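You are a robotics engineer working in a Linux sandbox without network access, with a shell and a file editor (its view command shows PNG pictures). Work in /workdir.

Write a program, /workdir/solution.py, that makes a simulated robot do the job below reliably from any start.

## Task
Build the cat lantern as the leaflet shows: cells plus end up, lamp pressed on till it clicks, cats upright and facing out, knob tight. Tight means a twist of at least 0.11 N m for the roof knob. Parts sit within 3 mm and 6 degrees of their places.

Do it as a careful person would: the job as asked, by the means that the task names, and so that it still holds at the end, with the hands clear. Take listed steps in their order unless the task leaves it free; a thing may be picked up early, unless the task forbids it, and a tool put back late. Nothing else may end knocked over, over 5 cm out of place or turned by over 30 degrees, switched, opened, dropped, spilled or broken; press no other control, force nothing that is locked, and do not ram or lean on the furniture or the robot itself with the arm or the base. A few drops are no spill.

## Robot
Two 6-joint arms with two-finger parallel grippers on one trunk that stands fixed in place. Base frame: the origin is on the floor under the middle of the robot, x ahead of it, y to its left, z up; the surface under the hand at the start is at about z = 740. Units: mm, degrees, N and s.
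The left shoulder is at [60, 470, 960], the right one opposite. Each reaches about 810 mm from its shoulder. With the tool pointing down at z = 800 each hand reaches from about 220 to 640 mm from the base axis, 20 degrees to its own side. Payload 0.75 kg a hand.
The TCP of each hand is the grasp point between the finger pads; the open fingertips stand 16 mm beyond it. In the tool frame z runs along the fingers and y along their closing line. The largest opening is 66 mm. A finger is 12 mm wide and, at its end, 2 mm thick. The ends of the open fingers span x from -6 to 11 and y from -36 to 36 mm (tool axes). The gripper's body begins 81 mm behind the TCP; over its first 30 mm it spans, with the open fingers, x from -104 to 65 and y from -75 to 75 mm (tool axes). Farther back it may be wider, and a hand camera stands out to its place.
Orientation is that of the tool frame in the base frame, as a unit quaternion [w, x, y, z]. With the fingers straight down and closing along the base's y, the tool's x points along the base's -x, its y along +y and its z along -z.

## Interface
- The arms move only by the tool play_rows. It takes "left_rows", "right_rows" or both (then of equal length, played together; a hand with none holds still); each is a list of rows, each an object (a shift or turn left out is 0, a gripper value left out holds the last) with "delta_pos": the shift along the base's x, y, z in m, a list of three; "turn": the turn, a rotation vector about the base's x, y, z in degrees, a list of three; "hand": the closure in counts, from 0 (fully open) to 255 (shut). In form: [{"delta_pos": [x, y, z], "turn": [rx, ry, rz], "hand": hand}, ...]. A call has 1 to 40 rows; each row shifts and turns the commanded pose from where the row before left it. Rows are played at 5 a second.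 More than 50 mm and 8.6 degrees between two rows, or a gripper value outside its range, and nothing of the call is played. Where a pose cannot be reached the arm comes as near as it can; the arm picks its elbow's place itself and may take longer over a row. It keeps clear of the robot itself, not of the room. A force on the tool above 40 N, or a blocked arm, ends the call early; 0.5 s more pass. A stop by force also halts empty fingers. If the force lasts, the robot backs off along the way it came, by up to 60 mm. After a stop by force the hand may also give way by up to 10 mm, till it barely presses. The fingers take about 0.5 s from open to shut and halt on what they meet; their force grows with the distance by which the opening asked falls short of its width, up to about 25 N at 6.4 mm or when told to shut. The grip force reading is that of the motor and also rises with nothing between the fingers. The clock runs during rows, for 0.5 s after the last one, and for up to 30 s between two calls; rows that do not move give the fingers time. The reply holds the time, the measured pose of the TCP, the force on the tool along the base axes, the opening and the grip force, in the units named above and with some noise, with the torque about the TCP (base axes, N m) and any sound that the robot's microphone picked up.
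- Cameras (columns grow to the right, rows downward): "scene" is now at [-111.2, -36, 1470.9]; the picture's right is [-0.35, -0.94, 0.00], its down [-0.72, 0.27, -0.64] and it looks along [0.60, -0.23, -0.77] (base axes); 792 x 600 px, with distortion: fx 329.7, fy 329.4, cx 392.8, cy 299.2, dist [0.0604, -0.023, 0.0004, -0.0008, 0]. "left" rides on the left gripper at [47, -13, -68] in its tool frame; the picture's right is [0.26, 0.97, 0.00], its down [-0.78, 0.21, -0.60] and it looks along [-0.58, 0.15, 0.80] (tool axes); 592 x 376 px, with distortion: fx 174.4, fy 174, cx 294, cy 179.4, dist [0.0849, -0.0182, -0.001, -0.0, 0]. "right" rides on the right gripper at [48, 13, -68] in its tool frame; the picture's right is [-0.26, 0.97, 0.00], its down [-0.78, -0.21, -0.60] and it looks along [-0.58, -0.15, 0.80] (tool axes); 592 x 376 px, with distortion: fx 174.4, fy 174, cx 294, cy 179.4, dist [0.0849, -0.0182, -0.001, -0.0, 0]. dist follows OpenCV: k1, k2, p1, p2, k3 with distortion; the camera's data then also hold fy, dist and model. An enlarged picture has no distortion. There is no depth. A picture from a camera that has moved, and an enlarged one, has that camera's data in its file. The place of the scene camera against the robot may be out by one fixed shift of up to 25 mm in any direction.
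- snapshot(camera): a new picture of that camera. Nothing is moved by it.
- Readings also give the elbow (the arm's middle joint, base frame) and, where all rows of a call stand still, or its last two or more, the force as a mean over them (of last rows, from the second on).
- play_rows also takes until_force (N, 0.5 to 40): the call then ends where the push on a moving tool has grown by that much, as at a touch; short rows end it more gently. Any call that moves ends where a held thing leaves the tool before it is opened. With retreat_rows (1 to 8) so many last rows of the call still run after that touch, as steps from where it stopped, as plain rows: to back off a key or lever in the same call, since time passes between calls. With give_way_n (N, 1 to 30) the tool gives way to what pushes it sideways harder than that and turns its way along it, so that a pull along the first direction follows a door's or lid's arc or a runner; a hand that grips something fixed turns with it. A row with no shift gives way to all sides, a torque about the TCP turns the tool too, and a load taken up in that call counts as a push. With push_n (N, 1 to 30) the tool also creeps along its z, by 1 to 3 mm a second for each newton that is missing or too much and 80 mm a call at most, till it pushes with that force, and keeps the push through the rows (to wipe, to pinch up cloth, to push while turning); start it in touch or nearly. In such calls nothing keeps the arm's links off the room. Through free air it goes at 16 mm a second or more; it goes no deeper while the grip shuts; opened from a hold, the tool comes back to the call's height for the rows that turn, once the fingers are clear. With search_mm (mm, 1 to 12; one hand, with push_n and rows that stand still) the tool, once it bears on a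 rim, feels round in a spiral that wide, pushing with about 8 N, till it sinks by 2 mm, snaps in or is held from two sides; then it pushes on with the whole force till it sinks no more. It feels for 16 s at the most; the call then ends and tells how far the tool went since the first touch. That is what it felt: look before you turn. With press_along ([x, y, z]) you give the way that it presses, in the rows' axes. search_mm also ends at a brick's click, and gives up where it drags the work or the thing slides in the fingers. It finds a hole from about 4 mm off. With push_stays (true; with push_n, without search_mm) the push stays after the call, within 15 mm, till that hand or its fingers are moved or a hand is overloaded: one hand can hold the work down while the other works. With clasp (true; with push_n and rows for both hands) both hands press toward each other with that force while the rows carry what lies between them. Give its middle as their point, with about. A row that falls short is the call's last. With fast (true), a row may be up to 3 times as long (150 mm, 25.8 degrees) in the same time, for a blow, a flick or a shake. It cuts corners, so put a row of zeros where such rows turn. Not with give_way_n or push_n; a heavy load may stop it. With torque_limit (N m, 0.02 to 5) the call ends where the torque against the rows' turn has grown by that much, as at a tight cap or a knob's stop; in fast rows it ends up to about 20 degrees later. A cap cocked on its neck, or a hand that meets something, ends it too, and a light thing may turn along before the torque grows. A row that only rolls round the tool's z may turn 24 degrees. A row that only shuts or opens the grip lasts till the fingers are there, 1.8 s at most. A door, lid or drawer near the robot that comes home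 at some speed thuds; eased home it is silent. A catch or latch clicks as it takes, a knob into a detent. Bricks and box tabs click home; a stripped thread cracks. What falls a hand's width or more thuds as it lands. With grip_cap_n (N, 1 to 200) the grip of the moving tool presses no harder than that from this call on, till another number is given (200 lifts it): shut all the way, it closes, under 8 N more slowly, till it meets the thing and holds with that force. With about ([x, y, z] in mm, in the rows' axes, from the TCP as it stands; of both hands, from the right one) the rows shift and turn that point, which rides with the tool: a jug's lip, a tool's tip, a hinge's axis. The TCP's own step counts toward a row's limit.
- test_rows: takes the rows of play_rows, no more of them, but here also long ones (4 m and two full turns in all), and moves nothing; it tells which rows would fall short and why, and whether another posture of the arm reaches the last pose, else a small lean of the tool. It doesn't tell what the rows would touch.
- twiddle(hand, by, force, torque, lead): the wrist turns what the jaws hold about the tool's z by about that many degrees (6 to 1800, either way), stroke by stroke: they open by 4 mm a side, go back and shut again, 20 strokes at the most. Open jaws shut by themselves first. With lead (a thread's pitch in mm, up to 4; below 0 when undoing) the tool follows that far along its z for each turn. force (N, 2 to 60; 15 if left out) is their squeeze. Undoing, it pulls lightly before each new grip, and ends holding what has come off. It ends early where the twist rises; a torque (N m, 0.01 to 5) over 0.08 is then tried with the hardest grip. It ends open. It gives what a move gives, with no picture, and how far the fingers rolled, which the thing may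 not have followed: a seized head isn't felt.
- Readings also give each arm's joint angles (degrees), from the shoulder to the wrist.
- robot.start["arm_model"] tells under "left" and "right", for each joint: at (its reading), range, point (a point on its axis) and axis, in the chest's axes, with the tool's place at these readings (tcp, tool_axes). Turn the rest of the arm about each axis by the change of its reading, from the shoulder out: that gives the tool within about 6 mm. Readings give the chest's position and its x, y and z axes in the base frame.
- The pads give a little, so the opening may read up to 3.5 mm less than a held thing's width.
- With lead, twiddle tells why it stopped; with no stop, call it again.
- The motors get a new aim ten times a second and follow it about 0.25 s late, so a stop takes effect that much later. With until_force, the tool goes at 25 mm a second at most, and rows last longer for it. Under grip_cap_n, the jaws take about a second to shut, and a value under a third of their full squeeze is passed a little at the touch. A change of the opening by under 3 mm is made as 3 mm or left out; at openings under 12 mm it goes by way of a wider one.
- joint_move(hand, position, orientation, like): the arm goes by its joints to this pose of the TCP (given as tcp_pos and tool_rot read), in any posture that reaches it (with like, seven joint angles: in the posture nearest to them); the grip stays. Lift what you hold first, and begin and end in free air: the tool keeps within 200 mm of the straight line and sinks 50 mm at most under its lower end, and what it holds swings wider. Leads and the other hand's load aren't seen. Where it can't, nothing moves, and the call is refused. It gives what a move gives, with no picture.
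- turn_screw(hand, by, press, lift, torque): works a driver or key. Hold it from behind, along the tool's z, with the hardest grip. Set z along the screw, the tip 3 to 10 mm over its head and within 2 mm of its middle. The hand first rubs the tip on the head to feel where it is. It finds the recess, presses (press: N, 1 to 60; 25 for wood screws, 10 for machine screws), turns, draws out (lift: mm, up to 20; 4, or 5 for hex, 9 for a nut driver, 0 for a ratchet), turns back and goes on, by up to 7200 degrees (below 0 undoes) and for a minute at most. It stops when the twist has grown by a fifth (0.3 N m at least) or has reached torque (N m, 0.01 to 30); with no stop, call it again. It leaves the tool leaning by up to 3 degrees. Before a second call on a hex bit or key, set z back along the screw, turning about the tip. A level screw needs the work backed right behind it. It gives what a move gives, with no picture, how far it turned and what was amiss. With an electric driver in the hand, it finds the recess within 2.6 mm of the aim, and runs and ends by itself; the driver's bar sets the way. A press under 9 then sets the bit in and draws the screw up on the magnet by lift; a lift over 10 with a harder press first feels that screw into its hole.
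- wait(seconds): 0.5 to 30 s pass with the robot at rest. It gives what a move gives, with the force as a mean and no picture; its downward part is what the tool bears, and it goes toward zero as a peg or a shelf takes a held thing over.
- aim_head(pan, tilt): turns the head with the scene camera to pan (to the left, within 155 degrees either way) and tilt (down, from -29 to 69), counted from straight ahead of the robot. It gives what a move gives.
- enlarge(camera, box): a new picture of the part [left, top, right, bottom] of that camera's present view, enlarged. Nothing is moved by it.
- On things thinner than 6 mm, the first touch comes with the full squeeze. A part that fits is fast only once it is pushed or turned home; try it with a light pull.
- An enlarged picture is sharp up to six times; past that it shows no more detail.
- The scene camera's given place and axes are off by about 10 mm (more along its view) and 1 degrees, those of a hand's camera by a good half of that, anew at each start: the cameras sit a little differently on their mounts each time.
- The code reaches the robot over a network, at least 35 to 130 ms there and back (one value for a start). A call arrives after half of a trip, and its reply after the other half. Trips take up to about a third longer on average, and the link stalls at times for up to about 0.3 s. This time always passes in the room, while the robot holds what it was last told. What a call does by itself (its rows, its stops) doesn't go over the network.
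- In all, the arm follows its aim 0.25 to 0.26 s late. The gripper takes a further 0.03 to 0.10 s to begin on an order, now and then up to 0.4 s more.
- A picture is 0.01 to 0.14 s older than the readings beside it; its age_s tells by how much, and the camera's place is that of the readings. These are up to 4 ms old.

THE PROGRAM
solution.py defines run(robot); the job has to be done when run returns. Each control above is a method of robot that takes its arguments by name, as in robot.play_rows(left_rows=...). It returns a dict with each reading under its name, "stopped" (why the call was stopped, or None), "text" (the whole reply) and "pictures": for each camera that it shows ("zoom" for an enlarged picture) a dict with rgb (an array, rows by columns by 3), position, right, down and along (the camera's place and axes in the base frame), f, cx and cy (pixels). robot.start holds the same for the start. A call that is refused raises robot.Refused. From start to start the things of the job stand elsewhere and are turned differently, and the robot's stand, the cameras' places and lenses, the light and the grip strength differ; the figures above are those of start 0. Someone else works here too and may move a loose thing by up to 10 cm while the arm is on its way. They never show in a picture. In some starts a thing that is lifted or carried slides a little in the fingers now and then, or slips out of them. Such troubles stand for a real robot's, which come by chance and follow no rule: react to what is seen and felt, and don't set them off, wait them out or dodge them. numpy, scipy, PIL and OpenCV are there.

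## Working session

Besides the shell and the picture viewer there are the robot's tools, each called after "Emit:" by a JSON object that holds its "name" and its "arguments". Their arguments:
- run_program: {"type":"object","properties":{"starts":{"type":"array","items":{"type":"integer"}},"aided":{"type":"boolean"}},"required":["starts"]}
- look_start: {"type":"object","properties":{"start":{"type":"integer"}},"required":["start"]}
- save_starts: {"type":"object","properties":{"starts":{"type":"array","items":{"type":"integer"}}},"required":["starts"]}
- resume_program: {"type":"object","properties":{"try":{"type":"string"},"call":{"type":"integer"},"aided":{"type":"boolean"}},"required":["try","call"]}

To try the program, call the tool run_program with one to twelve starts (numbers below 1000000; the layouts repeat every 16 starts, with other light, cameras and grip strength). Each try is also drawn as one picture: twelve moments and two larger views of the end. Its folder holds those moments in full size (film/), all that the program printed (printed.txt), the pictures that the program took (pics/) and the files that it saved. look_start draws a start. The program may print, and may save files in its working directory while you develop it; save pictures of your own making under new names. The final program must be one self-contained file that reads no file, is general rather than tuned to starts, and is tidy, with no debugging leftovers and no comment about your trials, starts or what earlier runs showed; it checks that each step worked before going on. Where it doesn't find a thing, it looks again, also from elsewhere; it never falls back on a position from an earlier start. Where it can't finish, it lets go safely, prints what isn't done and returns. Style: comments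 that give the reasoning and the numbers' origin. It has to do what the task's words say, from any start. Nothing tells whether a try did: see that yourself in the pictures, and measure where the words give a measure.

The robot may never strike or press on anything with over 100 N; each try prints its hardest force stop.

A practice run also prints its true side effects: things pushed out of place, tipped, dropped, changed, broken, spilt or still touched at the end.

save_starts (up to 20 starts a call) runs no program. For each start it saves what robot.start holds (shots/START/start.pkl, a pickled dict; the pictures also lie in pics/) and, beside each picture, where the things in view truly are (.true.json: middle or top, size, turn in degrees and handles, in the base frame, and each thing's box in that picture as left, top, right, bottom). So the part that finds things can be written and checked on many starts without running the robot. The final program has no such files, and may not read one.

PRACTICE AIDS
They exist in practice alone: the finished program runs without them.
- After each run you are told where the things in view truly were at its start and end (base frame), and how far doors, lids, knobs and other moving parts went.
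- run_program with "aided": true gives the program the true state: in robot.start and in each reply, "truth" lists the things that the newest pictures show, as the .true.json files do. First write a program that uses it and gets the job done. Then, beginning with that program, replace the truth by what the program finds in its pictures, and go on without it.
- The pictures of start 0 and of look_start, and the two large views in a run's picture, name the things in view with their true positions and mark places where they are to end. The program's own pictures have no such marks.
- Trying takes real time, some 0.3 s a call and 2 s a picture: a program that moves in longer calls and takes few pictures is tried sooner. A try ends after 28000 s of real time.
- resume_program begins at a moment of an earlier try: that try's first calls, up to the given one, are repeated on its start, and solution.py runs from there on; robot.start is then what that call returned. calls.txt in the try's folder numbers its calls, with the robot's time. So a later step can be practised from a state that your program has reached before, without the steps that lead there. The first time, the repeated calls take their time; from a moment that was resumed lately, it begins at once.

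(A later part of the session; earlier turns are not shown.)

Emit:
{"name": "run_program", "arguments": {"starts": [80,81,82,83,84,85,86,88,89,91,93,94]}}

```text
start 80: the program ran to its end; ended at 1619 s after 996 calls; force stops 0; side effects: none; picture: runs/023_start80/film.png
truly, at the start (base frame, mm): alkaline cell middle [262.0, 258.0, 779.0], turned -111.0 degrees; alkaline cell middle [338.0, 227.0, 779.0], turned -43.0 degrees; alkaline cell middle [411.0, 197.0, 779.0], turned 80.0 degrees; lamp diffuser middle [298.0, -52.0, 763.0], turned -141.0 degrees; corner post middle [382.0, 92.0, 801.0], turned -90.0 degrees; corner post middle [382.0, 42.0, 801.0], turned -90.0 degrees; corner post middle [437.0, 92.0, 801.0], turned -90.0 degrees; corner post middle [437.0, 42.0, 801.0], turned -90.0 degrees; corner post middle [492.0, 92.0, 801.0], turned -90.0 degrees; corner post middle [492.0, 42.0, 801.0], turned -90.0 degrees; cat panel middle [383.0, 245.0, 789.0], turned -90.0 degrees; cat panel middle [383.0, 165.0, 789.0], turned -90.0 degrees; cat panel middle [438.0, 245.0, 789.0], turned -90.0 degrees; cat panel middle [438.0, 165.0, 789.0], turned -90.0 degrees; cat panel middle [493.0, 245.0, 789.0], turned -90.0 degrees; cat panel middle [493.0, 165.0, 789.0], turned -90.0 degrees
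truly, at the end (base frame, mm): alkaline cell middle [405.0, -81.0, 787.0], turned -129.0 degrees; alkaline cell middle [382.0, -67.0, 787.0], turned 51.0 degrees; corner post middle [389.0, -134.0, 808.0], turned -91.0 degrees; corner post middle [436.0, -108.0, 808.0], turned -151.0 degrees; corner post middle [437.0, -53.0, 808.0], turned -91.0 degrees; corner post middle [343.0, -53.0, 808.0], turned -91.0 degrees; corner post middle [390.0, -26.0, 808.0], turned -151.0 degrees; corner post middle [343.0, -107.0, 808.0], turned -151.0 degrees; cat panel middle [436.0, -81.0, 809.0], turned 89.0 degrees; cat panel middle [367.0, -39.0, 809.0], turned -151.0 degrees; cat panel middle [412.0, -121.0, 809.0], turned 29.0 degrees; cat panel middle [343.0, -79.0, 809.0], turned -91.0 degrees; cat panel middle [414.0, -40.0, 809.0], turned 149.0 degrees; cat panel middle [366.0, -120.0, 809.0], turned -31.0 degrees; top frame middle [390.0, -80.0, 850.0], turned -91.0 degrees; lantern roof middle [390.0, -80.0, 875.0], turned 88.0 degrees
The lantern is built.
1618.5 #996 END real 4058 cpu 339

start 81: the program ran to its end; ended at 79 s after 26 calls; force stops 0; side effects: none; picture: runs/023_start81/film.png
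truly, at the start (base frame, mm): alkaline cell middle [358.0, 266.0, 747.0], turned 180.0 degrees; alkaline cell middle [434.0, 150.0, 779.0], turned 111.0 degrees; alkaline cell middle [458.0, 84.0, 779.0], turned 178.0 degrees; lamp diffuser middle [449.0, 289.0, 749.0], turned -128.0 degrees; corner post middle [482.0, 42.0, 801.0], turned -90.0 degrees; corner post middle [482.0, -8.0, 801.0], turned -90.0 degrees; corner post middle [537.0, 42.0, 801.0], turned -90.0 degrees; corner post middle [537.0, -8.0, 801.0], turned -90.0 degrees; corner post middle [592.0, 42.0, 801.0], turned -90.0 degrees; corner post middle [592.0, -8.0, 801.0], turned -90.0 degrees; cat panel middle [483.0, 195.0, 789.0], turned -90.0 degrees; cat panel middle [483.0, 115.0, 789.0], turned -90.0 degrees; cat panel middle [538.0, 195.0, 789.0], turned -90.0 degrees; cat panel middle [538.0, 115.0, 789.0], turned -90.0 degrees; cat panel middle [593.0, 195.0, 789.0], turned -90.0 degrees; cat panel middle [593.0, 115.0, 789.0], turned -90.0 degrees
truly, at the end (base frame, mm): alkaline cell middle [358.0, 266.0, 747.0], turned 180.0 degrees; alkaline cell middle [434.0, 150.0, 779.0], turned 111.0 degrees; alkaline cell middle [458.0, 84.0, 779.0], turned 178.0 degrees; lamp diffuser middle [449.0, 289.0, 749.0], turned -128.0 degrees; corner post middle [482.0, 42.0, 801.0], turned -90.0 degrees; corner post middle [482.0, -8.0, 801.0], turned -90.0 degrees; corner post middle [537.0, 42.0, 801.0], turned -90.0 degrees; corner post middle [537.0, -8.0, 801.0], turned -90.0 degrees; corner post middle [592.0, 42.0, 801.0], turned -90.0 degrees; corner post middle [592.0, -8.0, 801.0], turned -90.0 degrees; cat panel middle [483.0, 195.0, 789.0], turned -90.0 degrees; cat panel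 middle [483.0, 115.0, 789.0], turned -90.0 degrees; cat panel middle [538.0, 195.0, 789.0], turned -90.0 degrees; cat panel middle [538.0, 115.0, 789.0], turned -90.0 degrees; cat panel middle [593.0, 195.0, 789.0], turned -90.0 degrees; cat panel middle [593.0, 115.0, 789.0], turned -90.0 degrees
Stopped: the left camera does not make out the board.  Not done: cell, cell, cell, lamp, diffuser, post, post, post, post, post, post, panel, panel, panel, panel, panel, panel, top frame, roof, knob, tightening the knob
  78.9 #26 END real 78 cpu 9

start 82: the program ran to its end; ended at 1863 s after 1200 calls; force stops 0; side effects: none; picture: runs/023_start82/film.png
truly, at the start (base frame, mm): alkaline cell middle [396.0, 316.0, 747.0], turned 1.0 degrees; alkaline cell middle [441.0, 223.0, 779.0], turned 26.0 degrees; alkaline cell middle [430.0, 144.0, 779.0], turned -179.0 degrees; lamp diffuser middle [434.0, 64.0, 763.0], turned 21.0 degrees; corner post middle [482.0, 92.0, 801.0], turned -90.0 degrees; corner post middle [482.0, 42.0, 801.0], turned -90.0 degrees; corner post middle [537.0, 92.0, 801.0], turned -90.0 degrees; corner post middle [537.0, 42.0, 801.0], turned -90.0 degrees; corner post middle [592.0, 92.0, 801.0], turned -90.0 degrees; corner post middle [592.0, 42.0, 801.0], turned -90.0 degrees; cat panel middle [483.0, 245.0, 789.0], turned -90.0 degrees; cat panel middle [483.0, 165.0, 789.0], turned -90.0 degrees; cat panel middle [538.0, 245.0, 789.0], turned -90.0 degrees; cat panel middle [538.0, 165.0, 789.0], turned -90.0 degrees; cat panel middle [593.0, 245.0, 789.0], turned -90.0 degrees; cat panel middle [593.0, 165.0, 789.0], turned -90.0 degrees
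truly, at the end (base frame, mm): alkaline cell middle [482.0, -93.0, 787.0], turned 54.0 degrees; alkaline cell middle [482.0, -66.0, 787.0], turned 18.0 degrees; alkaline cell middle [505.0, -81.0, 787.0], turned 91.0 degrees; lamp diffuser middle [489.0, -80.0, 831.0], turned 21.0 degrees; corner post middle [491.0, -26.0, 808.0], turned -33.0 degrees; corner post middle [488.0, -134.0, 808.0], turned -92.0 degrees; corner post middle [444.0, -51.0, 808.0], turned -92.0 degrees; corner post middle [535.0, -109.0, 808.0], turned -32.0 degrees; corner post middle [442.0, -106.0, 808.0], turned -152.0 degrees; cat panel middle [514.0, -40.0, 809.0], turned 147.0 degrees; cat panel middle [536.0, -82.0, 809.0], turned 88.0 degrees; cat panel middle [511.0, -122.0, 809.0], turned 27.0 degrees; cat panel middle [443.0, -78.0, 809.0], turned -92.0 degrees; cat panel middle [467.0, -39.0, 809.0], turned -153.0 degrees; cat panel middle [464.0, -120.0, 809.0], turned -33.0 degrees; top frame middle [489.0, -80.0, 850.0], turned -92.0 degrees
The lantern is built.
1862.5 #1200 END real 4253 cpu 369

start 83: the program ran to its end; ended at 1797 s after 1140 calls; force stops 0; side effects: none; picture: runs/023_start83/film.png
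truly, at the start (base frame, mm): alkaline cell middle [278.0, 332.0, 747.0], turned -92.0 degrees; alkaline cell middle [335.0, 314.0, 779.0], turned 32.0 degrees; alkaline cell middle [403.0, 240.0, 779.0], turned -88.0 degrees; lamp diffuser middle [246.0, -121.0, 753.0], turned 85.0 degrees; corner post middle [432.0, 142.0, 801.0], turned -90.0 degrees; corner post middle [432.0, 92.0, 801.0], turned -90.0 degrees; corner post middle [487.0, 142.0, 801.0], turned -90.0 degrees; corner post middle [487.0, 92.0, 801.0], turned -90.0 degrees; corner post middle [542.0, 142.0, 801.0], turned -90.0 degrees; corner post middle [542.0, 92.0, 801.0], turned -90.0 degrees; cat panel middle [433.0, 295.0, 789.0], turned -90.0 degrees; cat panel middle [433.0, 215.0, 789.0], turned -90.0 degrees; cat panel middle [488.0, 295.0, 789.0], turned -90.0 degrees; cat panel middle [488.0, 215.0, 789.0], turned -90.0 degrees; cat panel middle [543.0, 295.0, 789.0], turned -90.0 degrees; cat panel middle [543.0, 215.0, 789.0], turned -90.0 degrees
truly, at the end (base frame, mm): alkaline cell middle [432.0, -44.0, 787.0], turned 110.0 degrees; alkaline cell middle [455.0, -30.0, 787.0], turned -86.0 degrees; alkaline cell middle [433.0, -16.0, 787.0], turned -106.0 degrees; corner post middle [394.0, -1.0, 808.0], turned -92.0 degrees; corner post middle [486.0, -59.0, 808.0], turned -152.0 degrees; corner post middle [442.0, 24.0, 808.0], turned -153.0 degrees; corner post middle [487.0, -5.0, 808.0], turned -92.0 degrees; corner post middle [392.0, -55.0, 808.0], turned -152.0 degrees; corner post middle [438.0, -84.0, 808.0], turned -92.0 degrees; cat panel middle [487.0, -32.0, 809.0], turned 87.0 degrees; cat panel middle [465.0, 9.0, 809.0], turned 147.0 degrees; cat panel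 middle [461.0, -72.0, 809.0], turned 27.0 degrees; cat panel middle [418.0, 11.0, 809.0], turned -153.0 degrees; cat panel middle [415.0, -70.0, 809.0], turned -33.0 degrees; cat panel middle [393.0, -28.0, 809.0], turned -93.0 degrees; top frame middle [440.0, -30.0, 850.0], turned -92.0 degrees
The lantern is built.
1796.9 #1140 END real 4426 cpu 385

start 84: the program ran to its end; ended at 329 s after 117 calls; force stops 0; side effects: none; picture: runs/023_start84/film.png
truly, at the start (base frame, mm): alkaline cell middle [430.0, 225.0, 779.0], turned -180.0 degrees; alkaline cell middle [378.0, 110.0, 779.0], turned 32.0 degrees; lamp diffuser middle [389.0, 190.0, 763.0], turned -104.0 degrees; corner post middle [482.0, 92.0, 801.0], turned -90.0 degrees; corner post middle [482.0, 42.0, 801.0], turned -90.0 degrees; corner post middle [537.0, 92.0, 801.0], turned -90.0 degrees; corner post middle [537.0, 42.0, 801.0], turned -90.0 degrees; corner post middle [592.0, 92.0, 801.0], turned -90.0 degrees; corner post middle [592.0, 42.0, 801.0], turned -90.0 degrees; cat panel middle [483.0, 245.0, 789.0], turned -90.0 degrees; cat panel middle [483.0, 165.0, 789.0], turned -90.0 degrees; cat panel middle [538.0, 245.0, 789.0], turned -90.0 degrees; cat panel middle [538.0, 165.0, 789.0], turned -90.0 degrees; cat panel middle [593.0, 245.0, 789.0], turned -90.0 degrees; cat panel middle [593.0, 165.0, 789.0], turned -90.0 degrees; top frame middle [556.0, -250.0, 767.0], turned -90.0 degrees
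truly, at the end (base frame, mm): alkaline cell middle [615.0, 255.0, 779.0], turned 93.0 degrees; alkaline cell middle [430.0, 225.0, 779.0], turned -180.0 degrees; alkaline cell middle [378.0, 110.0, 779.0], turned 32.0 degrees; lamp diffuser middle [389.0, 190.0, 763.0], turned -104.0 degrees; corner post middle [482.0, 92.0, 801.0], turned -90.0 degrees; corner post middle [482.0, 42.0, 801.0], turned -90.0 degrees; corner post middle [537.0, 92.0, 801.0], turned -90.0 degrees; corner post middle [537.0, 42.0, 801.0], turned -90.0 degrees; corner post middle [592.0, 92.0, 801.0], turned -90.0 degrees; corner post middle [592.0, 42.0, 801.0], turned -90.0 degrees; cat panel middle [483.0, 245.0, 789.0], turned -90.0 degrees; cat panel middle [483.0, 165.0, 789.0], turned -90.0 degrees; cat panel middle [538.0, 245.0, 789.0], turned -90.0 degrees; cat panel middle [538.0, 165.0, 789.0], turned -90.0 degrees; cat panel middle [595.0, 245.0, 789.0], turned -90.0 degrees; cat panel middle [593.0, 165.0, 789.0], turned -90.0 degrees
Stopped: no clear way for the left arm.  Not done: cell, cell, cell, lamp, diffuser, post, post, post, post, post, post, panel, panel, panel, panel, panel, panel, top frame, roof, knob, tightening the knob
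 329.3 #117 END real 873 cpu 182

start 85: the program ran to its end; ended at 1455 s after 922 calls; force stops 0; side effects: none; picture: runs/023_start85/film.png
truly, at the start (base frame, mm): alkaline cell middle [247.0, 170.0, 765.0], turned 5.0 degrees; alkaline cell middle [337.0, 119.0, 779.0], turned 29.0 degrees; alkaline cell middle [267.0, -149.0, 779.0], turned -145.0 degrees; lamp diffuser middle [345.0, -324.0, 763.0], turned 51.0 degrees; corner post middle [382.0, -8.0, 801.0], turned -90.0 degrees; corner post middle [382.0, -58.0, 801.0], turned -90.0 degrees; corner post middle [437.0, -8.0, 801.0], turned -90.0 degrees; corner post middle [437.0, -58.0, 801.0], turned -90.0 degrees; corner post middle [492.0, -8.0, 801.0], turned -90.0 degrees; corner post middle [492.0, -58.0, 801.0], turned -90.0 degrees; cat panel middle [383.0, 145.0, 789.0], turned -90.0 degrees; cat panel middle [383.0, 65.0, 789.0], turned -90.0 degrees; cat panel middle [438.0, 145.0, 789.0], turned -90.0 degrees; cat panel middle [438.0, 65.0, 789.0], turned -90.0 degrees; cat panel middle [493.0, 145.0, 789.0], turned -90.0 degrees; cat panel middle [493.0, 65.0, 789.0], turned -90.0 degrees
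truly, at the end (base frame, mm): alkaline cell middle [405.0, -181.0, 787.0], turned 95.0 degrees; alkaline cell middle [383.0, -166.0, 787.0], turned 83.0 degrees; alkaline cell middle [382.0, -193.0, 787.0], turned -148.0 degrees; lamp diffuser middle [390.0, -180.0, 831.0], turned 61.0 degrees; corner post middle [436.0, -209.0, 808.0], turned -152.0 degrees; corner post middle [391.0, -126.0, 808.0], turned -152.0 degrees; corner post middle [388.0, -234.0, 808.0], turned -92.0 degrees; corner post middle [342.0, -206.0, 808.0], turned -152.0 degrees; corner post middle [437.0, -155.0, 808.0], turned -92.0 degrees; corner post middle [344.0, -151.0, 808.0], turned -92.0 degrees; cat panel middle [365.0, -220.0, 809.0], turned -33.0 degrees; cat panel middle [436.0, -182.0, 809.0], turned 87.0 degrees; cat panel middle [343.0, -178.0, 809.0], turned -92.0 degrees; cat panel middle [414.0, -140.0, 809.0], turned 147.0 degrees; cat panel middle [411.0, -222.0, 809.0], turned 28.0 degrees; cat panel middle [367.0, -139.0, 809.0], turned -152.0 degrees
The lantern is built.
1454.6 #922 END real 3755 cpu 320

start 86: the program ran to its end; ended at 1890 s after 1164 calls; force stops 0; side effects: none; picture: runs/023_start86/film.png
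truly, at the start (base frame, mm): alkaline cell middle [376.0, 249.0, 765.0], turned -58.0 degrees; alkaline cell middle [448.0, 193.0, 779.0], turned 143.0 degrees; alkaline cell middle [381.0, 134.0, 779.0], turned -95.0 degrees; lamp diffuser middle [393.0, -78.0, 763.0], turned 24.0 degrees; corner post middle [482.0, 42.0, 801.0], turned -90.0 degrees; corner post middle [482.0, -8.0, 801.0], turned -90.0 degrees; corner post middle [537.0, 42.0, 801.0], turned -90.0 degrees; corner post middle [537.0, -8.0, 801.0], turned -90.0 degrees; corner post middle [592.0, 42.0, 801.0], turned -90.0 degrees; corner post middle [592.0, -8.0, 801.0], turned -90.0 degrees; cat panel middle [483.0, 195.0, 789.0], turned -90.0 degrees; cat panel middle [483.0, 115.0, 789.0], turned -90.0 degrees; cat panel middle [538.0, 195.0, 789.0], turned -90.0 degrees; cat panel middle [538.0, 115.0, 789.0], turned -90.0 degrees; cat panel middle [593.0, 195.0, 789.0], turned -90.0 degrees; cat panel middle [593.0, 115.0, 789.0], turned -90.0 degrees
truly, at the end (base frame, mm): alkaline cell middle [505.0, -130.0, 787.0], turned -149.0 degrees; alkaline cell middle [483.0, -116.0, 787.0], turned 155.0 degrees; alkaline cell middle [482.0, -143.0, 787.0], turned -112.0 degrees; lamp diffuser middle [490.0, -129.0, 831.0], turned 7.0 degrees; corner post middle [538.0, -104.0, 808.0], turned -93.0 degrees; corner post middle [488.0, -184.0, 808.0], turned -93.0 degrees; corner post middle [442.0, -155.0, 808.0], turned -152.0 degrees; corner post middle [492.0, -76.0, 808.0], turned -152.0 degrees; corner post middle [444.0, -101.0, 808.0], turned -92.0 degrees; corner post middle [536.0, -158.0, 808.0], turned -33.0 degrees; cat panel middle [537.0, -132.0, 809.0], turned 87.0 degrees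; cat panel middle [515.0, -91.0, 809.0], turned 147.0 degrees; cat panel middle [468.0, -88.0, 809.0], turned -153.0 degrees; cat panel middle [511.0, -172.0, 809.0], turned 27.0 degrees; cat panel middle [465.0, -169.0, 809.0], turned -33.0 degrees; cat panel middle [443.0, -128.0, 809.0], turned -93.0 degrees
The lantern is built.
1890.1 #1164 END real 4252 cpu 386

start 88: the program ran to its end; ended at 1769 s after 1057 calls; force stops 0; side effects: none; picture: runs/023_start88/film.png
truly, at the start (base frame, mm): alkaline cell middle [399.0, 318.0, 747.0], turned 3.0 degrees; alkaline cell middle [373.0, 234.0, 779.0], turned -49.0 degrees; alkaline cell middle [279.0, -63.0, 747.0], turned -91.0 degrees; lamp diffuser middle [348.0, -275.0, 763.0], turned -78.0 degrees; corner post middle [432.0, 92.0, 801.0], turned -90.0 degrees; corner post middle [432.0, 42.0, 801.0], turned -90.0 degrees; corner post middle [487.0, 92.0, 801.0], turned -90.0 degrees; corner post middle [487.0, 42.0, 801.0], turned -90.0 degrees; corner post middle [542.0, 92.0, 801.0], turned -90.0 degrees; corner post middle [542.0, 42.0, 801.0], turned -90.0 degrees; cat panel middle [433.0, 245.0, 789.0], turned -90.0 degrees; cat panel middle [433.0, 165.0, 789.0], turned -90.0 degrees; cat panel middle [488.0, 245.0, 789.0], turned -90.0 degrees; cat panel middle [488.0, 165.0, 789.0], turned -90.0 degrees; cat panel middle [543.0, 245.0, 789.0], turned -90.0 degrees; cat panel middle [543.0, 165.0, 789.0], turned -90.0 degrees
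truly, at the end (base frame, mm): alkaline cell middle [455.0, -80.0, 787.0], turned 8.0 degrees; alkaline cell middle [432.0, -67.0, 787.0], turned -6.0 degrees; alkaline cell middle [431.0, -93.0, 787.0], turned -12.0 degrees; corner post middle [438.0, -134.0, 808.0], turned -92.0 degrees; corner post middle [487.0, -55.0, 808.0], turned -92.0 degrees; corner post middle [393.0, -52.0, 808.0], turned -93.0 degrees; corner post middle [485.0, -109.0, 808.0], turned -152.0 degrees; corner post middle [392.0, -106.0, 808.0], turned -152.0 degrees; corner post middle [441.0, -26.0, 808.0], turned -152.0 degrees; cat panel middle [464.0, -40.0, 809.0], turned 147.0 degrees; cat panel middle [461.0, -122.0, 809.0], turned 28.0 degrees; cat panel middle [486.0, -82.0, 809.0], turned 87.0 degrees; cat panel middle [414.0, -120.0, 809.0], turned -33.0 degrees; cat panel middle [417.0, -39.0, 809.0], turned -153.0 degrees; cat panel middle [392.0, -78.0, 809.0], turned -92.0 degrees; top frame middle [439.0, -80.0, 850.0], turned 28.0 degrees
The lantern is built.
1769.3 #1057 END real 4232 cpu 418

start 89: the program ran to its end; ended at 351 s after 97 calls; force stops 0; side effects: none; picture: runs/023_start89/film.png
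truly, at the start (base frame, mm): alkaline cell middle [343.0, 109.0, 779.0], turned 10.0 degrees; alkaline cell middle [318.0, 55.0, 779.0], turned -168.0 degrees; alkaline cell middle [228.0, -45.0, 747.0], turned -94.0 degrees; lamp diffuser middle [342.0, -53.0, 763.0], turned 144.0 degrees; corner post middle [382.0, -8.0, 801.0], turned -90.0 degrees; corner post middle [382.0, -58.0, 801.0], turned -90.0 degrees; corner post middle [437.0, -8.0, 801.0], turned -90.0 degrees; corner post middle [437.0, -58.0, 801.0], turned -90.0 degrees; corner post middle [492.0, -8.0, 801.0], turned -90.0 degrees; corner post middle [492.0, -58.0, 801.0], turned -90.0 degrees; cat panel middle [383.0, 145.0, 789.0], turned -90.0 degrees; cat panel middle [383.0, 65.0, 789.0], turned -90.0 degrees; cat panel middle [438.0, 145.0, 789.0], turned -90.0 degrees; cat panel middle [438.0, 65.0, 789.0], turned -90.0 degrees; cat panel middle [493.0, 145.0, 789.0], turned -90.0 degrees; cat panel middle [493.0, 65.0, 789.0], turned -90.0 degrees
truly, at the end (base frame, mm): alkaline cell middle [343.0, 109.0, 779.0], turned 10.0 degrees; alkaline cell middle [318.0, 55.0, 779.0], turned -168.0 degrees; alkaline cell middle [228.0, -45.0, 747.0], turned -94.0 degrees; lamp diffuser middle [342.0, -53.0, 763.0], turned 144.0 degrees; corner post middle [382.0, -8.0, 801.0], turned -90.0 degrees; corner post middle [382.0, -58.0, 801.0], turned -90.0 degrees; corner post middle [437.0, -8.0, 801.0], turned -90.0 degrees; corner post middle [437.0, -58.0, 801.0], turned -90.0 degrees; corner post middle [492.0, -8.0, 801.0], turned -90.0 degrees; corner post middle [492.0, -58.0, 801.0], turned -90.0 degrees; cat panel middle [383.0, 145.0, 789.0], turned -90.0 degrees; cat panel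 middle [383.0, 65.0, 789.0], turned -90.0 degrees; cat panel middle [438.0, 145.0, 789.0], turned -90.0 degrees; cat panel middle [438.0, 65.0, 789.0], turned -90.0 degrees; cat panel middle [493.0, 145.0, 789.0], turned -90.0 degrees; cat panel middle [493.0, 65.0, 789.0], turned -90.0 degrees
Stopped: a cell is nowhere to be seen.  Not done: cell, cell, cell, lamp, diffuser, post, post, post, post, post, post, panel, panel, panel, panel, panel, panel, top frame, roof, knob, tightening the knob
 351.0 #97 END real 933 cpu 248

start 91: the program ran to its end; ended at 1699 s after 1062 calls; force stops 0; side effects: none; picture: runs/023_start91/film.png
truly, at the start (base frame, mm): alkaline cell middle [574.0, 190.0, 779.0], turned -7.0 degrees; alkaline cell middle [573.0, 131.0, 779.0], turned 160.0 degrees; alkaline cell middle [278.0, 48.0, 747.0], turned -93.0 degrees; lamp diffuser middle [337.0, -38.0, 763.0], turned -153.0 degrees; corner post middle [432.0, 42.0, 801.0], turned -90.0 degrees; corner post middle [432.0, -8.0, 801.0], turned -90.0 degrees; corner post middle [487.0, 42.0, 801.0], turned -90.0 degrees; corner post middle [487.0, -8.0, 801.0], turned -90.0 degrees; corner post middle [542.0, 42.0, 801.0], turned -90.0 degrees; corner post middle [542.0, -8.0, 801.0], turned -90.0 degrees; cat panel middle [433.0, 195.0, 789.0], turned -90.0 degrees; cat panel middle [433.0, 115.0, 789.0], turned -90.0 degrees; cat panel middle [488.0, 195.0, 789.0], turned -90.0 degrees; cat panel middle [488.0, 115.0, 789.0], turned -90.0 degrees; cat panel middle [543.0, 195.0, 789.0], turned -90.0 degrees; cat panel middle [543.0, 115.0, 789.0], turned -90.0 degrees
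truly, at the end (base frame, mm): alkaline cell middle [432.0, -116.0, 787.0], turned -20.0 degrees; alkaline cell middle [456.0, -130.0, 787.0], turned 36.0 degrees; alkaline cell middle [432.0, -144.0, 787.0], turned -65.0 degrees; lamp diffuser middle [440.0, -130.0, 831.0], turned -168.0 degrees; corner post middle [442.0, -76.0, 808.0], turned -152.0 degrees; corner post middle [486.0, -159.0, 808.0], turned -152.0 degrees; corner post middle [392.0, -155.0, 808.0], turned -152.0 degrees; corner post middle [438.0, -184.0, 808.0], turned -92.0 degrees; corner post middle [394.0, -101.0, 808.0], turned -92.0 degrees; cat panel middle [487.0, -131.0, 809.0], turned 88.0 degrees; cat panel middle [464.0, -90.0, 809.0], turned 148.0 degrees; cat panel middle [462.0, -172.0, 809.0], turned 27.0 degrees; cat panel middle [393.0, -128.0, 809.0], turned -92.0 degrees; cat panel middle [418.0, -89.0, 809.0], turned -152.0 degrees; cat panel middle [415.0, -170.0, 809.0], turned -32.0 degrees; top frame middle [440.0, -130.0, 850.0], turned -92.0 degrees
The lantern is built.
1698.7 #1062 END real 4103 cpu 393

start 93: the program ran to its end; ended at 1664 s after 1053 calls; force stops 0; side effects: none; picture: runs/023_start93/film.png
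truly, at the start (base frame, mm): alkaline cell middle [349.0, 249.0, 765.0], turned -132.0 degrees; alkaline cell middle [573.0, 132.0, 779.0], turned -9.0 degrees; alkaline cell middle [374.0, 58.0, 779.0], turned 103.0 degrees; lamp diffuser middle [328.0, -186.0, 763.0], turned 93.0 degrees; corner post middle [432.0, 42.0, 801.0], turned -90.0 degrees; corner post middle [432.0, -8.0, 801.0], turned -90.0 degrees; corner post middle [487.0, 42.0, 801.0], turned -90.0 degrees; corner post middle [487.0, -8.0, 801.0], turned -90.0 degrees; corner post middle [542.0, 42.0, 801.0], turned -90.0 degrees; corner post middle [542.0, -8.0, 801.0], turned -90.0 degrees; cat panel middle [433.0, 195.0, 789.0], turned -90.0 degrees; cat panel middle [433.0, 115.0, 789.0], turned -90.0 degrees; cat panel middle [488.0, 195.0, 789.0], turned -90.0 degrees; cat panel middle [488.0, 115.0, 789.0], turned -90.0 degrees; cat panel middle [543.0, 195.0, 789.0], turned -90.0 degrees; cat panel middle [543.0, 115.0, 789.0], turned -90.0 degrees
truly, at the end (base frame, mm): alkaline cell middle [432.0, -116.0, 787.0], turned -104.0 degrees; alkaline cell middle [455.0, -131.0, 787.0], turned -126.0 degrees; alkaline cell middle [432.0, -143.0, 787.0], turned 86.0 degrees; corner post middle [486.0, -158.0, 808.0], turned -152.0 degrees; corner post middle [438.0, -184.0, 808.0], turned -91.0 degrees; corner post middle [442.0, -76.0, 808.0], turned -152.0 degrees; corner post middle [394.0, -101.0, 808.0], turned -92.0 degrees; corner post middle [392.0, -155.0, 808.0], turned -152.0 degrees; cat panel middle [464.0, -90.0, 809.0], turned 148.0 degrees; cat panel middle [415.0, -169.0, 809.0], turned -32.0 degrees; cat panel middle [487.0, -131.0, 809.0], turned 88.0 degrees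; cat panel middle [462.0, -171.0, 809.0], turned 28.0 degrees; cat panel middle [393.0, -128.0, 809.0], turned -92.0 degrees; cat panel middle [418.0, -88.0, 809.0], turned -152.0 degrees; top frame middle [440.0, -129.0, 850.0], turned -92.0 degrees; lantern roof middle [440.0, -129.0, 875.0], turned 27.0 degrees
The lantern is built.
1663.9 #1053 END real 4096 cpu 438

start 94: the program ran to its end; ended at 1614 s after 979 calls; force stops 0; side effects: none; picture: runs/023_start94/film.png
truly, at the start (base frame, mm): alkaline cell middle [447.0, 215.0, 747.0], turned -178.0 degrees; alkaline cell middle [361.0, 121.0, 779.0], turned -56.0 degrees; alkaline cell middle [362.0, 61.0, 779.0], turned -113.0 degrees; lamp diffuser middle [370.0, -264.0, 763.0], turned -176.0 degrees; corner post middle [482.0, -8.0, 801.0], turned -90.0 degrees; corner post middle [482.0, -58.0, 801.0], turned -90.0 degrees; corner post middle [537.0, -8.0, 801.0], turned -90.0 degrees; corner post middle [537.0, -58.0, 801.0], turned -90.0 degrees; corner post middle [592.0, -8.0, 801.0], turned -90.0 degrees; corner post middle [592.0, -58.0, 801.0], turned -90.0 degrees; cat panel middle [483.0, 145.0, 789.0], turned -90.0 degrees; cat panel middle [483.0, 65.0, 789.0], turned -90.0 degrees; cat panel middle [538.0, 145.0, 789.0], turned -90.0 degrees; cat panel middle [538.0, 65.0, 789.0], turned -90.0 degrees; cat panel middle [593.0, 145.0, 789.0], turned -90.0 degrees; cat panel middle [593.0, 65.0, 789.0], turned -90.0 degrees
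truly, at the end (base frame, mm): alkaline cell middle [481.0, -193.0, 787.0], turned -19.0 degrees; alkaline cell middle [505.0, -180.0, 787.0], turned -134.0 degrees; alkaline cell middle [482.0, -166.0, 787.0], turned -72.0 degrees; lamp diffuser middle [490.0, -180.0, 831.0], turned -177.0 degrees; corner post middle [491.0, -126.0, 808.0], turned -152.0 degrees; corner post middle [444.0, -151.0, 808.0], turned -92.0 degrees; corner post middle [488.0, -234.0, 808.0], turned -92.0 degrees; corner post middle [442.0, -205.0, 808.0], turned -32.0 degrees; corner post middle [535.0, -208.0, 808.0], turned -152.0 degrees; cat panel middle [536.0, -181.0, 809.0], turned 87.0 degrees; cat panel middle [514.0, -140.0, 809.0], turned 147.0 degrees; cat panel middle [443.0, -178.0, 809.0], turned -93.0 degrees; cat panel middle [468.0, -138.0, 809.0], turned -153.0 degrees; cat panel middle [464.0, -219.0, 809.0], turned -32.0 degrees; cat panel middle [511.0, -221.0, 809.0], turned 27.0 degrees; top frame middle [489.0, -180.0, 850.0], turned -92.0 degrees
The lantern is built.
1614.1 #979 END real 4054 cpu 335
```

```bash
cd /workdir; for n in 81 84 89; do cp -r runs/023_start$n keep/; echo == $n; cat runs/023_start$n/out.txt | sed -E 's/ +/ /g' | cut -c1-200 | head -90; done; du -sh keep/023*
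```

```text
== 81
 10.0 #4 leaflet [np.float64(0.6340579710144928), np.float64(0.7393162393162394), np.float64(0.9741379310344828)] [182.37 98.78 -13.01]
 10.0 #4 travel right 1 [35.56 19.27 99.1 0. 36.63 -0. ] 
 15.8 #6 cal right 0.70 [-43.42 11.62 27.97 1.48 -0. -5.24]
 15.8 #6 travel right 1 [ 32.95 -18.89 144.37 9.48 10.31 68.66] 
 21.2 #8 cal right 0.66 [ 2.24 2.64 4.64 0.47 -0.08 -0.64]
 21.2 #8 travel right 1 [ 58.23 22.39 104.27 -47.59 52.86 87.1 ] 
 26.1 #10 cal right 0.70 [-0.06 -2.02 0.23 -0.03 -0.04 0.07]
 26.1 #10 travel right 1 [ 13.07 20.62 103.65 46.79 49.7 -82.12] 
 31.8 #12 cal right 0.65 [-0.07 0.18 -0.02 0.01 0.14 0.1 ]
 31.8 #12 travel right 1 [ 33.44 19.67 93.89 3.58 51.55 -79.72] 
 36.4 #14 cal right 0.60 [-0.3 -0.27 -0.2 -0.03 -0. -0.13]
 36.4 #14 travel right 1 [ -5.7 -29.96 116.7 1. 83.31 -5.73] 
 42.5 #15 travel left 1 [-38.91 25.01 87.68 0. 42.31 -0. ] 
 47.7 #17 cal left 0.53 [ 29.64 2.74 -11.05 0.13 -1.13 3.37]
 47.7 #17 travel left 1 [-39.47 6.34 119.35 4.75 10.18 66.74] 
 53.0 #19 cal left 0.35 [-1.32 -9.5 -2.66 -0.15 0.62 -0.09]
 53.0 #19 travel left 1 [ -58.32 40.93 69.23 42.81 62.83 -110.86] 
 59.8 #21 cal left 0.44 [-11.28 5.25 4.45 -0.65 0.13 0.23]
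 59.8 #21 travel left 1 [-23.01 37.34 72.02 -36.8 58.18 84.57] 
 66.5 #23 cal left 0.41 [-2.02 -9.04 -2.77 -0.62 -0.39 0.26]
 66.5 #23 travel left 1 [-39.02 42.49 52.61 -0.25 70.72 -83.07] 
 73.2 #25 cal left 0.44 [-11.82 3.7 1.38 0.17 0.34 0.15]
 73.2 #25 GAVE UP the left camera does not make out the board
 73.2 #25 travel left 1 [ 5.7 -29.96 116.7 -1. 83.31 5.73] 
 78.9 #26 END real 78 cpu 9
== 84
 9.3 #4 leaflet [np.float64(0.9678899082568807), np.float64(0.9680365296803652), np.float64(0.9726027397260274)] [191.24 35.35 -12.98]
 9.3 #4 travel right 1 [36.8 19.78 98.3 0. 36.93 -0. ] 
 14.9 #6 cal right 0.71 [-12.76 -22.67 2.96 0.58 0.66 1.94]
 14.9 #6 travel right 1 [ 40.79 -18.81 140.71 -8.19 12.72 84.16] 
 20.1 #8 cal right 0.75 [ 2.53 1.74 1.02 -0.38 1. 0.16]
 20.1 #8 travel right 1 [ 61.86 29.6 93.46 -48.08 55.68 80.69] 
 24.8 #10 cal right 0.71 [ 1.97 2.37 0.94 -0.03 0.53 -0.12]
 24.8 #10 travel right 1 [ 20.42 24.05 98.12 42.35 48.48 -79.44] 
 30.3 #12 cal right 0.65 [ 0.44 0.16 -0.22 -0.16 0.19 0.17]
 30.3 #12 travel right 1 [ 39.42 25.23 85.16 -0.64 54.61 -79.05] 
 34.8 #14 cal right 0.66 [ 0.21 0.25 -0.61 0.08 -0.15 -0.13]
 34.8 #14 travel right 1 [ 43.47 -20.14 157.18 -157.19 12.68 149.83] 
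 41.0 #16 cal right 0.66 [-1.52 -0.35 0.01 0.05 -0.25 -0.02]
 41.0 #16 travel right 1 [ -5.7 -29.96 116.7 1. 83.31 -5.73] 
 47.3 #17 travel left 1 [-38.21 23.34 90.42 -0. 41.24 0. ] 
 52.4 #19 cal left 0.72 [-29.4 9.95 12.38 1.42 -1.29 -0.41]
 52.4 #19 travel left 1 [-41.11 -10.73 135.3 12.69 11.99 61.3 ] 
 57.6 #20 surprise left 16.94 [ 0.61 -0.08 -0.1 -2.53 0.38 2.59] [1 1 1 1 1 1]
 57.6 #21 cal left 0.68 [ 0.65 -4.04 -0.71 0.22 0.02 -0.18]
 57.6 #21 travel left 1 [ -61.91 30.52 88.34 48.57 59.14 -119.22] 
 64.3 #23 cal left 0.69 [-2.05 -0.55 -0.51 0.33 -0.14 -0.04]
 64.3 #23 travel left 1 [-21.91 26.14 92.18 -38.73 51.97 93.75] 
 71.1 #25 cal left 0.67 [-0.68 0.51 0.5 0. 0.04 -0.15]
 71.1 #25 travel left 1 [-40.04 28.3 78.05 2.22 59.77 -82.74] 
 77.6 #27 cal left 0.73 [ 0.22 -0.19 -0.25 0.02 0.06 -0.04]
 77.6 #27 travel left 1 [ 5.7 -29.96 116.7 -1. 83.31 5.73] 
 82.9 #34 travel right 1 [ 2.84 1.2 122.22 16.7 61.1 37.09] 
 87.6 #36 tool right 0.83 339 [-1.06 -0.86 -0.03 0.13 0.52 -0.04]
 87.6 #36 travel right 1 [38.57 22.2 91.88 15.46 68.55 45.2 ] 
 91.5 #38 tool right 0.79 418 [ 0.33 0.01 -0.99 -0.03 0.16 -0.11]
 91.5 #38 travel right 1 [ 1.53 43.03 55.34 14.56 83.35 49.51] 
 95.9 #40 tool right 0.72 290 [-1.02 -0.25 -0.03 -0.36 -0.32 -0.14]
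 95.9 #40 travel right 1 [ 25.59 47.71 46.89 10.46 75.02 102.52] 
 99.6 #42 tool right 0.73 820 [ 0.47 0.55 0.12 0.29 -0.06 0.07]
 99.6 #42 travel right 1 [ -5.7 -29.96 116.7 1. 83.31 -5.73] 
 104.7 #43 travel left 1 [-47.32 35.11 68.32 -13.55 79.78 -51.11] 
 109.6 #45 tool left 0.72 374 [ 1.16 0.04 -0.9 -0.01 0.16 0.01]
 109.6 #45 travel left 1 [-23.67 8.39 110.9 -14.66 65.28 -42.97] 
 113.3 #47 tool left 0.78 277 [-0.26 0.18 -0.51 -0.01 0.07 -0.01]
 113.3 #47 travel left 1 [-31.11 43.85 57.35 -23.02 60.45 -95.24] 
 117.2 #49 tool left 0.69 647 [-0.69 -0.42 0.84 0.25 0.06 0.04]
 117.2 #49 travel left 1 [ -20.22 39.03 61.1 -9.44 70.6 -102.61] 
 120.6 #51 tool left 0.84 625 [ 0.45 -0.82 -0.42 -0.22 -0.04 -0.11]
 120.6 #51 travel left 1 [ -8.07 30.04 76.92 -10.29 63.87 -99.89] 
 123.7 #53 tool left 0.70 730 [-0.48 -0.39 0.49 -0.11 0.24 0.13]
 123.7 #53 found lamp 0.74 [-143.49 4.9 9.55] 35.51
 123.7 #53 found cell 0.71 [-60.1 304.77 25.1 ] 0.06
 123.7 #53 found diffuser 0.71 [-101.05 269.81 8.98] 0.52
 123.7 #53 found cell 0.66 [-112.13 189.88 25.11] 0.13
 123.7 #53 found roof 0.62 [ -44.44 -333.98 28.45] 0.20
 123.7 #53 doubtful cell 0.47 [124.29 334.98 25.13] 0.08
 123.7 #53 travel left 1 [ -5.16 64.17 35.23 -26.74 90.4 -132.22] 
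 157.2 #55 tool left 0.69 542 [ 0.07 0.46 0.45 0.34 -0.05 -0.15]
 157.2 #55 found cell 0.63 [124.18 335.21 24.83] 0.15
 157.2 #55 doubtful knob 0.44 [-220.89 -85.88 -0.41] 68.22
 157.2 #55 travel left 1 [ 5.7 -29.96 116.7 -1. 83.31 5.73] 
 166.1 #56 travel right 1 [ 37.04 29.38 111.94 36.39 53.3 137.83] 
 172.0 #58 tool right 1.00 26 [-0.9 -0.86 0.44 0.04 0.02 0.13]
 172.0 #58 travel right 1 [-20.44 -21.3 145.16 16.57 48.85 81.4 ] 
 178.3 #60 tool right 0.74 124 [-0.52 -0.33 0.06 0.02 -0.18 0.25]
 178.3 #60 travel right 1 [ 26.81 4.1 118.47 16.45 61.14 39.97] 
 183.2 #62 tool right 0.80 481 [ 0.43 -0.63 0.3 -0.08 0.05 0. ]
 183.2 #62 travel right 1 [51.58 33.95 72.19 14.89 76.14 48.65] 
 187.0 #64 tool right 0.80 456 [ 0.18 0.29 0.56 0.11 -0.01 -0.01]
 187.0 #64 travel right 1 [-11.37 6.99 114.32 14.7 49.55 90.74] 
 192.4 #66 tool right 0.77 457 [ 0.46 2.17 -0.37 0.27 -0.19 -0.48]
 192.4 #66 travel right 1 [ 18.61 14.65 103.46 13.46 51.81 95.16] 
 196.1 #68 tool right 0.71 957 [-1.33 0.33 -0.47 -0.29 0.23 0.34]
 196.1 #68 travel right 1 [ 40.5 40.28 60.79 10.67 68.47 101.64] 
 199.9 #70 tool right 0.71 910 [0.04 0.8 0.14 0.03 0.05 0.19]
 199.9 #70 travel right 1 [ -2.25 30.62 77.35 -0.1 56.76 147.91] 
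 204.9 #72 tool right 0.83 317 [ 0.43 -0.33 -0.29 -0.07 0.35 -0.08]
 204.9 #72 travel right 1 [ 18.68 38.57 63.63 -0.45 62.99 148.98] 
 208.6 #74 tool right 0.71 587 [-0.41 0.1 -0.36 -0.13 0.06 0.11]
 208.6 #74 travel right 1 [ 35.83 47.42 52.28 -0.59 50.66 149.43] 
 212.4 #76 tool right 0.69 477 [-0.36 -0.51 1.1 0.12 -0.29 -0.01]
 212.4 #76 travel right 1 [ -5.7 -29.96 116.7 1. 83.31 -5.73] 
 218.1 #77 travel left 1 [-40.96 15.18 100.89 -14.52 68.04 -45.53] 
 222.4 #79 tool left 0.80 362 [ 0.11 0.45 -0.33 -0.07 -0.11 -0.07]
 222.4 #79 travel left 1 [ -7.25 -5.39 128.17 -14.85 63.07 -37.78] 
 226.2 #81 tool left 0.79 378 [ 0.16 -0.2 0.54 0.05 -0.11 0.08]
 226.2 #81 travel left 1 [-30.66 24. 87.1 -10.96 60.05 -99.51] 
 230.2 #83 tool left 0.79 712 [-0.43 0.08 -0.34 -0.15 0.11 -0.04]
 230.2 #83 travel left 1 [ -5.87 8.79 110.16 -12.52 52.75 -94.42] 
 234.1 #85 tool left 0.65 189 [-0.16 -0.35 0.1 -0.03 0.3 0.13]
 234.1 #85 travel left 1 [ -27.93 52.12 37.14 1.98 76.91 -150.96] 
 238.1 #87 tool left 0.75 686 [-0.17 -0.08 0.93 0.27 -0.2 -0.1 ]
 238.1 #87 travel left 1 [ -9.57 33.43 71.08 1.46 61.56 -149.74] 
 241.9 #89 tool left 0.76 675 [-0.23 0.34 0.66 -0.12 0.08 -0.05]
 241.9 #89 found knob 0.58 [-220.08 -86.15 -0.96] 65.81
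== 89
 10.1 #4 leaflet [np.float64(0.9829351535836177), np.float64(0.9829351535836177), np.float64(0.6276595744680851)] [165.56 3.85 -13.06]
 10.1 #4 travel right 1 [ 41.51 -5.22 132.86 -0. 27.36 0. ] 
 15.4 #6 cal right 0.69 [-2.78 33.57 0.67 0.46 1.96 2.41]
 15.4 #6 travel right 1 [ 69.6 7.19 129.83 -55.99 47.65 96.29] 
 20.2 #8 cal right 0.70 [-1.74 6.3 -1.85 -0.74 -1.38 0.82]
 20.2 #8 travel right 1 [ 7.93 6.09 126.24 48.01 48.31 -103.37] 
 26.1 #10 cal right 0.65 [ 1.36 0.64 -0.51 0.04 0.1 -0.11]
 26.1 #10 travel right 1 [ 35.68 0.45 121.36 3.43 41.61 -90.51] 
 30.7 #12 cal right 0.68 [-0.44 -0.53 -0.49 -0.03 0. -0.04]
 30.7 #12 travel right 1 [ -5.7 -29.96 116.7 1. 83.31 -5.73] 
 36.9 #13 travel left 1 [-53.28 14.04 105. -0. 35.96 0. ] 
 42.0 #15 cal left 0.68 [ 23.3 1.9 -12.41 -3.74 0.75 7.14]
 42.0 #15 travel left 1 [-51.34 -15.7 137.83 -10.83 12.11 79.18] 
 47.1 #17 cal left 0.67 [-4.68 0.74 -3.13 -0.53 -0.3 -0.23]
 47.1 #17 travel left 1 [ -74.02 28.33 91.96 42.41 55.29 -120.32] 
 53.8 #19 cal left 0.62 [ 0.24 -0.07 -1.54 0.98 0.08 -0.29]
 53.8 #19 travel left 1 [-33.17 25.88 92.25 -46.72 52.05 95.87] 
 60.5 #21 cal left 0.67 [-0.67 1.16 0.1 -0.05 0.22 -0.17]
 60.5 #21 travel left 1 [-51.52 26.79 79.94 -6.2 57.81 -80.4 ] 
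 67.0 #23 cal left 0.69 [-0.38 -0.45 0.36 -0.1 -0.07 -0.01]
 67.0 #23 travel left 1 [ 5.7 -29.96 116.7 -1. 83.31 5.73] 
 72.5 #30 travel right 1 [-25.86 -17.27 142.06 15.66 62.23 17.53] 
 77.4 #32 tool right 0.58 359 [-0.57 -3.06 0.07 0.07 0.13 -0.01]
 77.4 #32 travel right 1 [ 34.58 -12.36 137.46 18.7 47.33 73.91] 
 81.4 #34 tool right 0.70 709 [ 0.58 0.68 -0.65 0.38 -0.15 0.25]
 81.4 #34 travel right 1 [-12.22 9.9 110.51 17.31 49.82 82.93] 
 85.7 #36 tool right 0.71 429 [-0.6 2.3 1.22 0.11 0.57 -0.31]
 85.7 #36 travel right 1 [18.61 18.61 97.34 15.42 53.84 86.92] 
 89.5 #38 tool right 0.70 789 [ 0.12 0.59 0.17 0.02 -0.23 0.06]
 89.5 #38 travel right 1 [ -5.7 -29.96 116.7 1. 83.31 -5.73] 
 94.2 #39 travel left 1 [-61. 45.48 49.83 -21. 86.59 -50.65] 
 99.6 #40 surprise left 17.10 [ 0.14 0.96 -1.79 0.22 -0.05] [1 1 1 1 0 1]
 99.6 #41 tool left 0.71 591 [ 0.55 0.25 -0.42 0.17 0.37 -0.07]
 99.6 #41 travel left 1 [-45.18 9.08 110.53 -22.23 63.93 -40.54] 
 103.4 #43 tool left 0.71 575 [-0.07 0.07 -0.43 0.02 -0.27 0.22]
 103.4 #43 travel left 1 [ -47.17 55.08 31.85 -6.37 77.63 -149.31] 
 108.5 #45 tool left 0.69 770 [-0.62 -0.09 0.83 0.06 -0.14 -0.29]
 108.5 #45 travel left 1 [-30.84 32. 74.26 -18.26 63.34 -99.57] 
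 112.0 #47 tool left 0.78 596 [ 0.08 -1.84 -0.13 0.01 0.03 0.11]
 112.0 #47 travel left 1 [-18.61 19.51 95.15 -19.4 55.28 -97.24] 
 115.3 #49 tool left 0.66 542 [-0.14 -0.39 -0.24 0.06 0.23 0.21]
 115.3 #49 found cell 0.69 [-46.95 288.93 24.88] 0.04
 115.3 #49 found cell 0.69 [-71.99 234.88 25.04] 0.36
 115.3 #49 found diffuser 0.68 [-47.85 127.04 8.72] 0.35
 115.3 #49 found lamp 0.66 [-143.32 363.5 9.12] 35.37
 115.3 #49 found knob 0.65 [ -54.78 -132.97 13.2 ] 0.15
 115.3 #49 found roof 0.64 [-105.5 -289.48 29.29] 0.28
 115.3 #49 doubtful cell 0.46 [-162.27 134.98 -6.75] 89.69
 115.3 #49 travel left 1 [ 5.7 -29.96 116.7 -1. 83.31 5.73] 
 150.0 #50 travel right 1 [ 47.56 28.86 118.31 80.13 37.86 -74.02] 
 155.0 #52 tool right 0.77 593 [-0.48 -0.94 0.27 -0.21 -0.26 0.01]
 155.0 #52 doubtful cell 0.27 [ -51.61 -173.17 7.07] 92.89
 155.0 #52 travel right 3 [ 41.97 3.42 147.44 -65.86 23.91 110.6 ] 
 165.0 #54 tool right 0.84 775 [ 0.13 0.32 -0.79 0.15 -0.18 -0.08]
 165.0 #54 doubtful cell 0.24 [ 17.65 -231.68 6.98] 87.29
 165.0 #54 travel right 1 [ 22.59 7.2 141.54 -63.65 22.2 103.59] 
 173.1 #56 tool right 0.83 730 [ 0.22 0.13 -0.53 0.1 0.15 -0.1 ]
 173.1 #56 doubtful cell 0.23 [ 30.09 532.11 -7. ] 89.66
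 173.1 #56 travel right 1 [ -5.7 -29.96 116.7 1. 83.31 -5.73] 
 180.7 #57 travel left 1 [ 11.01 32.37 110.99 -50.67 66.59 -126.74] 
 187.6 #59 tool left 0.75 425 [-0.72 0.88 -0.13 0.29 -0. -0.02]
 187.6 #59 travel left 1 [ 5.7 -29.96 116.7 -1. 83.31 5.73] 
 197.2 #60 travel right 1 [-62.17 -18.5 143.31 16.65 61.34 20.97] 
 201.8 #62 tool right 0.67 193 [-0.29 0.04 0.41 0.05 -0.11 -0.22]
 201.8 #62 travel right 1 [ 7.66 -33.6 153.68 18.87 56.34 58.3 ] 
 205.6 #64 tool right 0.84 514 [-0.48 0.14 0.64 -0.25 0. 0.02]
 205.6 #64 travel right 1 [ 54.12 10.87 108.98 17.13 63.69 33.01] 
 210.1 #66 tool right 0.76 564 [ 0.05 0.06 -0.28 0.08 -0.12 0.12]
 210.1 #66 travel right 1 [-34.54 5.52 116.57 17.46 61.94 30.86] 
 215.5 #68 tool right 0.73 328 [ 0.36 0.25 -0.14 0.05 -0.04 0.02]
 215.5 #68 travel right 1 [ 5.17 5.44 116.67 17.24 62.27 29.18] 
 219.2 #70 tool right 0.71 626 [-0.42 -0.06 0.21 0.06 -0. -0.04]
 219.2 #70 travel right 1 [36.88 25.49 86.2 16.7 70.93 37.34] 
 222.9 #72 tool right 0.73 613 [-0.43 0.28 -0.52 -0.08 0.04 0.19]
 222.9 #72 travel right 1 [-22.43 20.16 94.97 15.75 54.6 87.62] 
 228.5 #74 tool right 0.71 339 [ 0.78 1.11 -0.22 -0.2 0.12 -0.33]
 228.5 #74 travel right 1 [ 3.33 20.03 95.16 15.81 54.9 86.99] 
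 232.3 #76 tool right 0.69 577 [ 0.2 0.59 0.38 0.3 -0.06 0.05]
 232.3 #76 travel right 1 [27.1 36.55 67.16 13.95 65.27 92.19] 
 236.0 #78 tool right 0.73 833 [ 0.15 0.49 -0.93 -0.04 0.02 0.11]
 236.0 #78 travel right 1 [ -5.7 -29.96 116.7 1. 83.31 -5.73] 
 241.0 #79 travel left 1 [-59.19 22.09 90.64 -21.91 70.34 -43.72] 
 245.8 #81 tool left 0.78 374 [-0.61 -0.32 -0.24 -0.15 -0.02 -0.27]
 245.8 #81 travel left 1 [-35.62 -8.18 132.43 -22.98 60.89 -34.28] 
 249.6 #83 tool left 0.75 295 [-0.08 -0.48 0.19 0.24 0.12 0.09]
 249.6 #83 travel left 1 [-43.81 23.72 88.28 -19.25 58.01 -96.7 ] 
 253.5 #85 tool left 0.77 636 [-0.56 -0.18 0.26 -0.17 -0.07 -0.09]
 253.5 #85 travel left 1 [-20.34 0.06 122.99 -21.81 47.68 -91.24] 
 257.2 #87 tool left 0.68 283 [-0.36 0.48 0.13 0.09 0.3 0.16]
 257.2 #87 travel left 1 [ -37.27 41.74 57.07 -6.27 65.81 -149.6 ] 
14M	keep/023_start81
29M	keep/023_start84
25M	keep/023_start89
```

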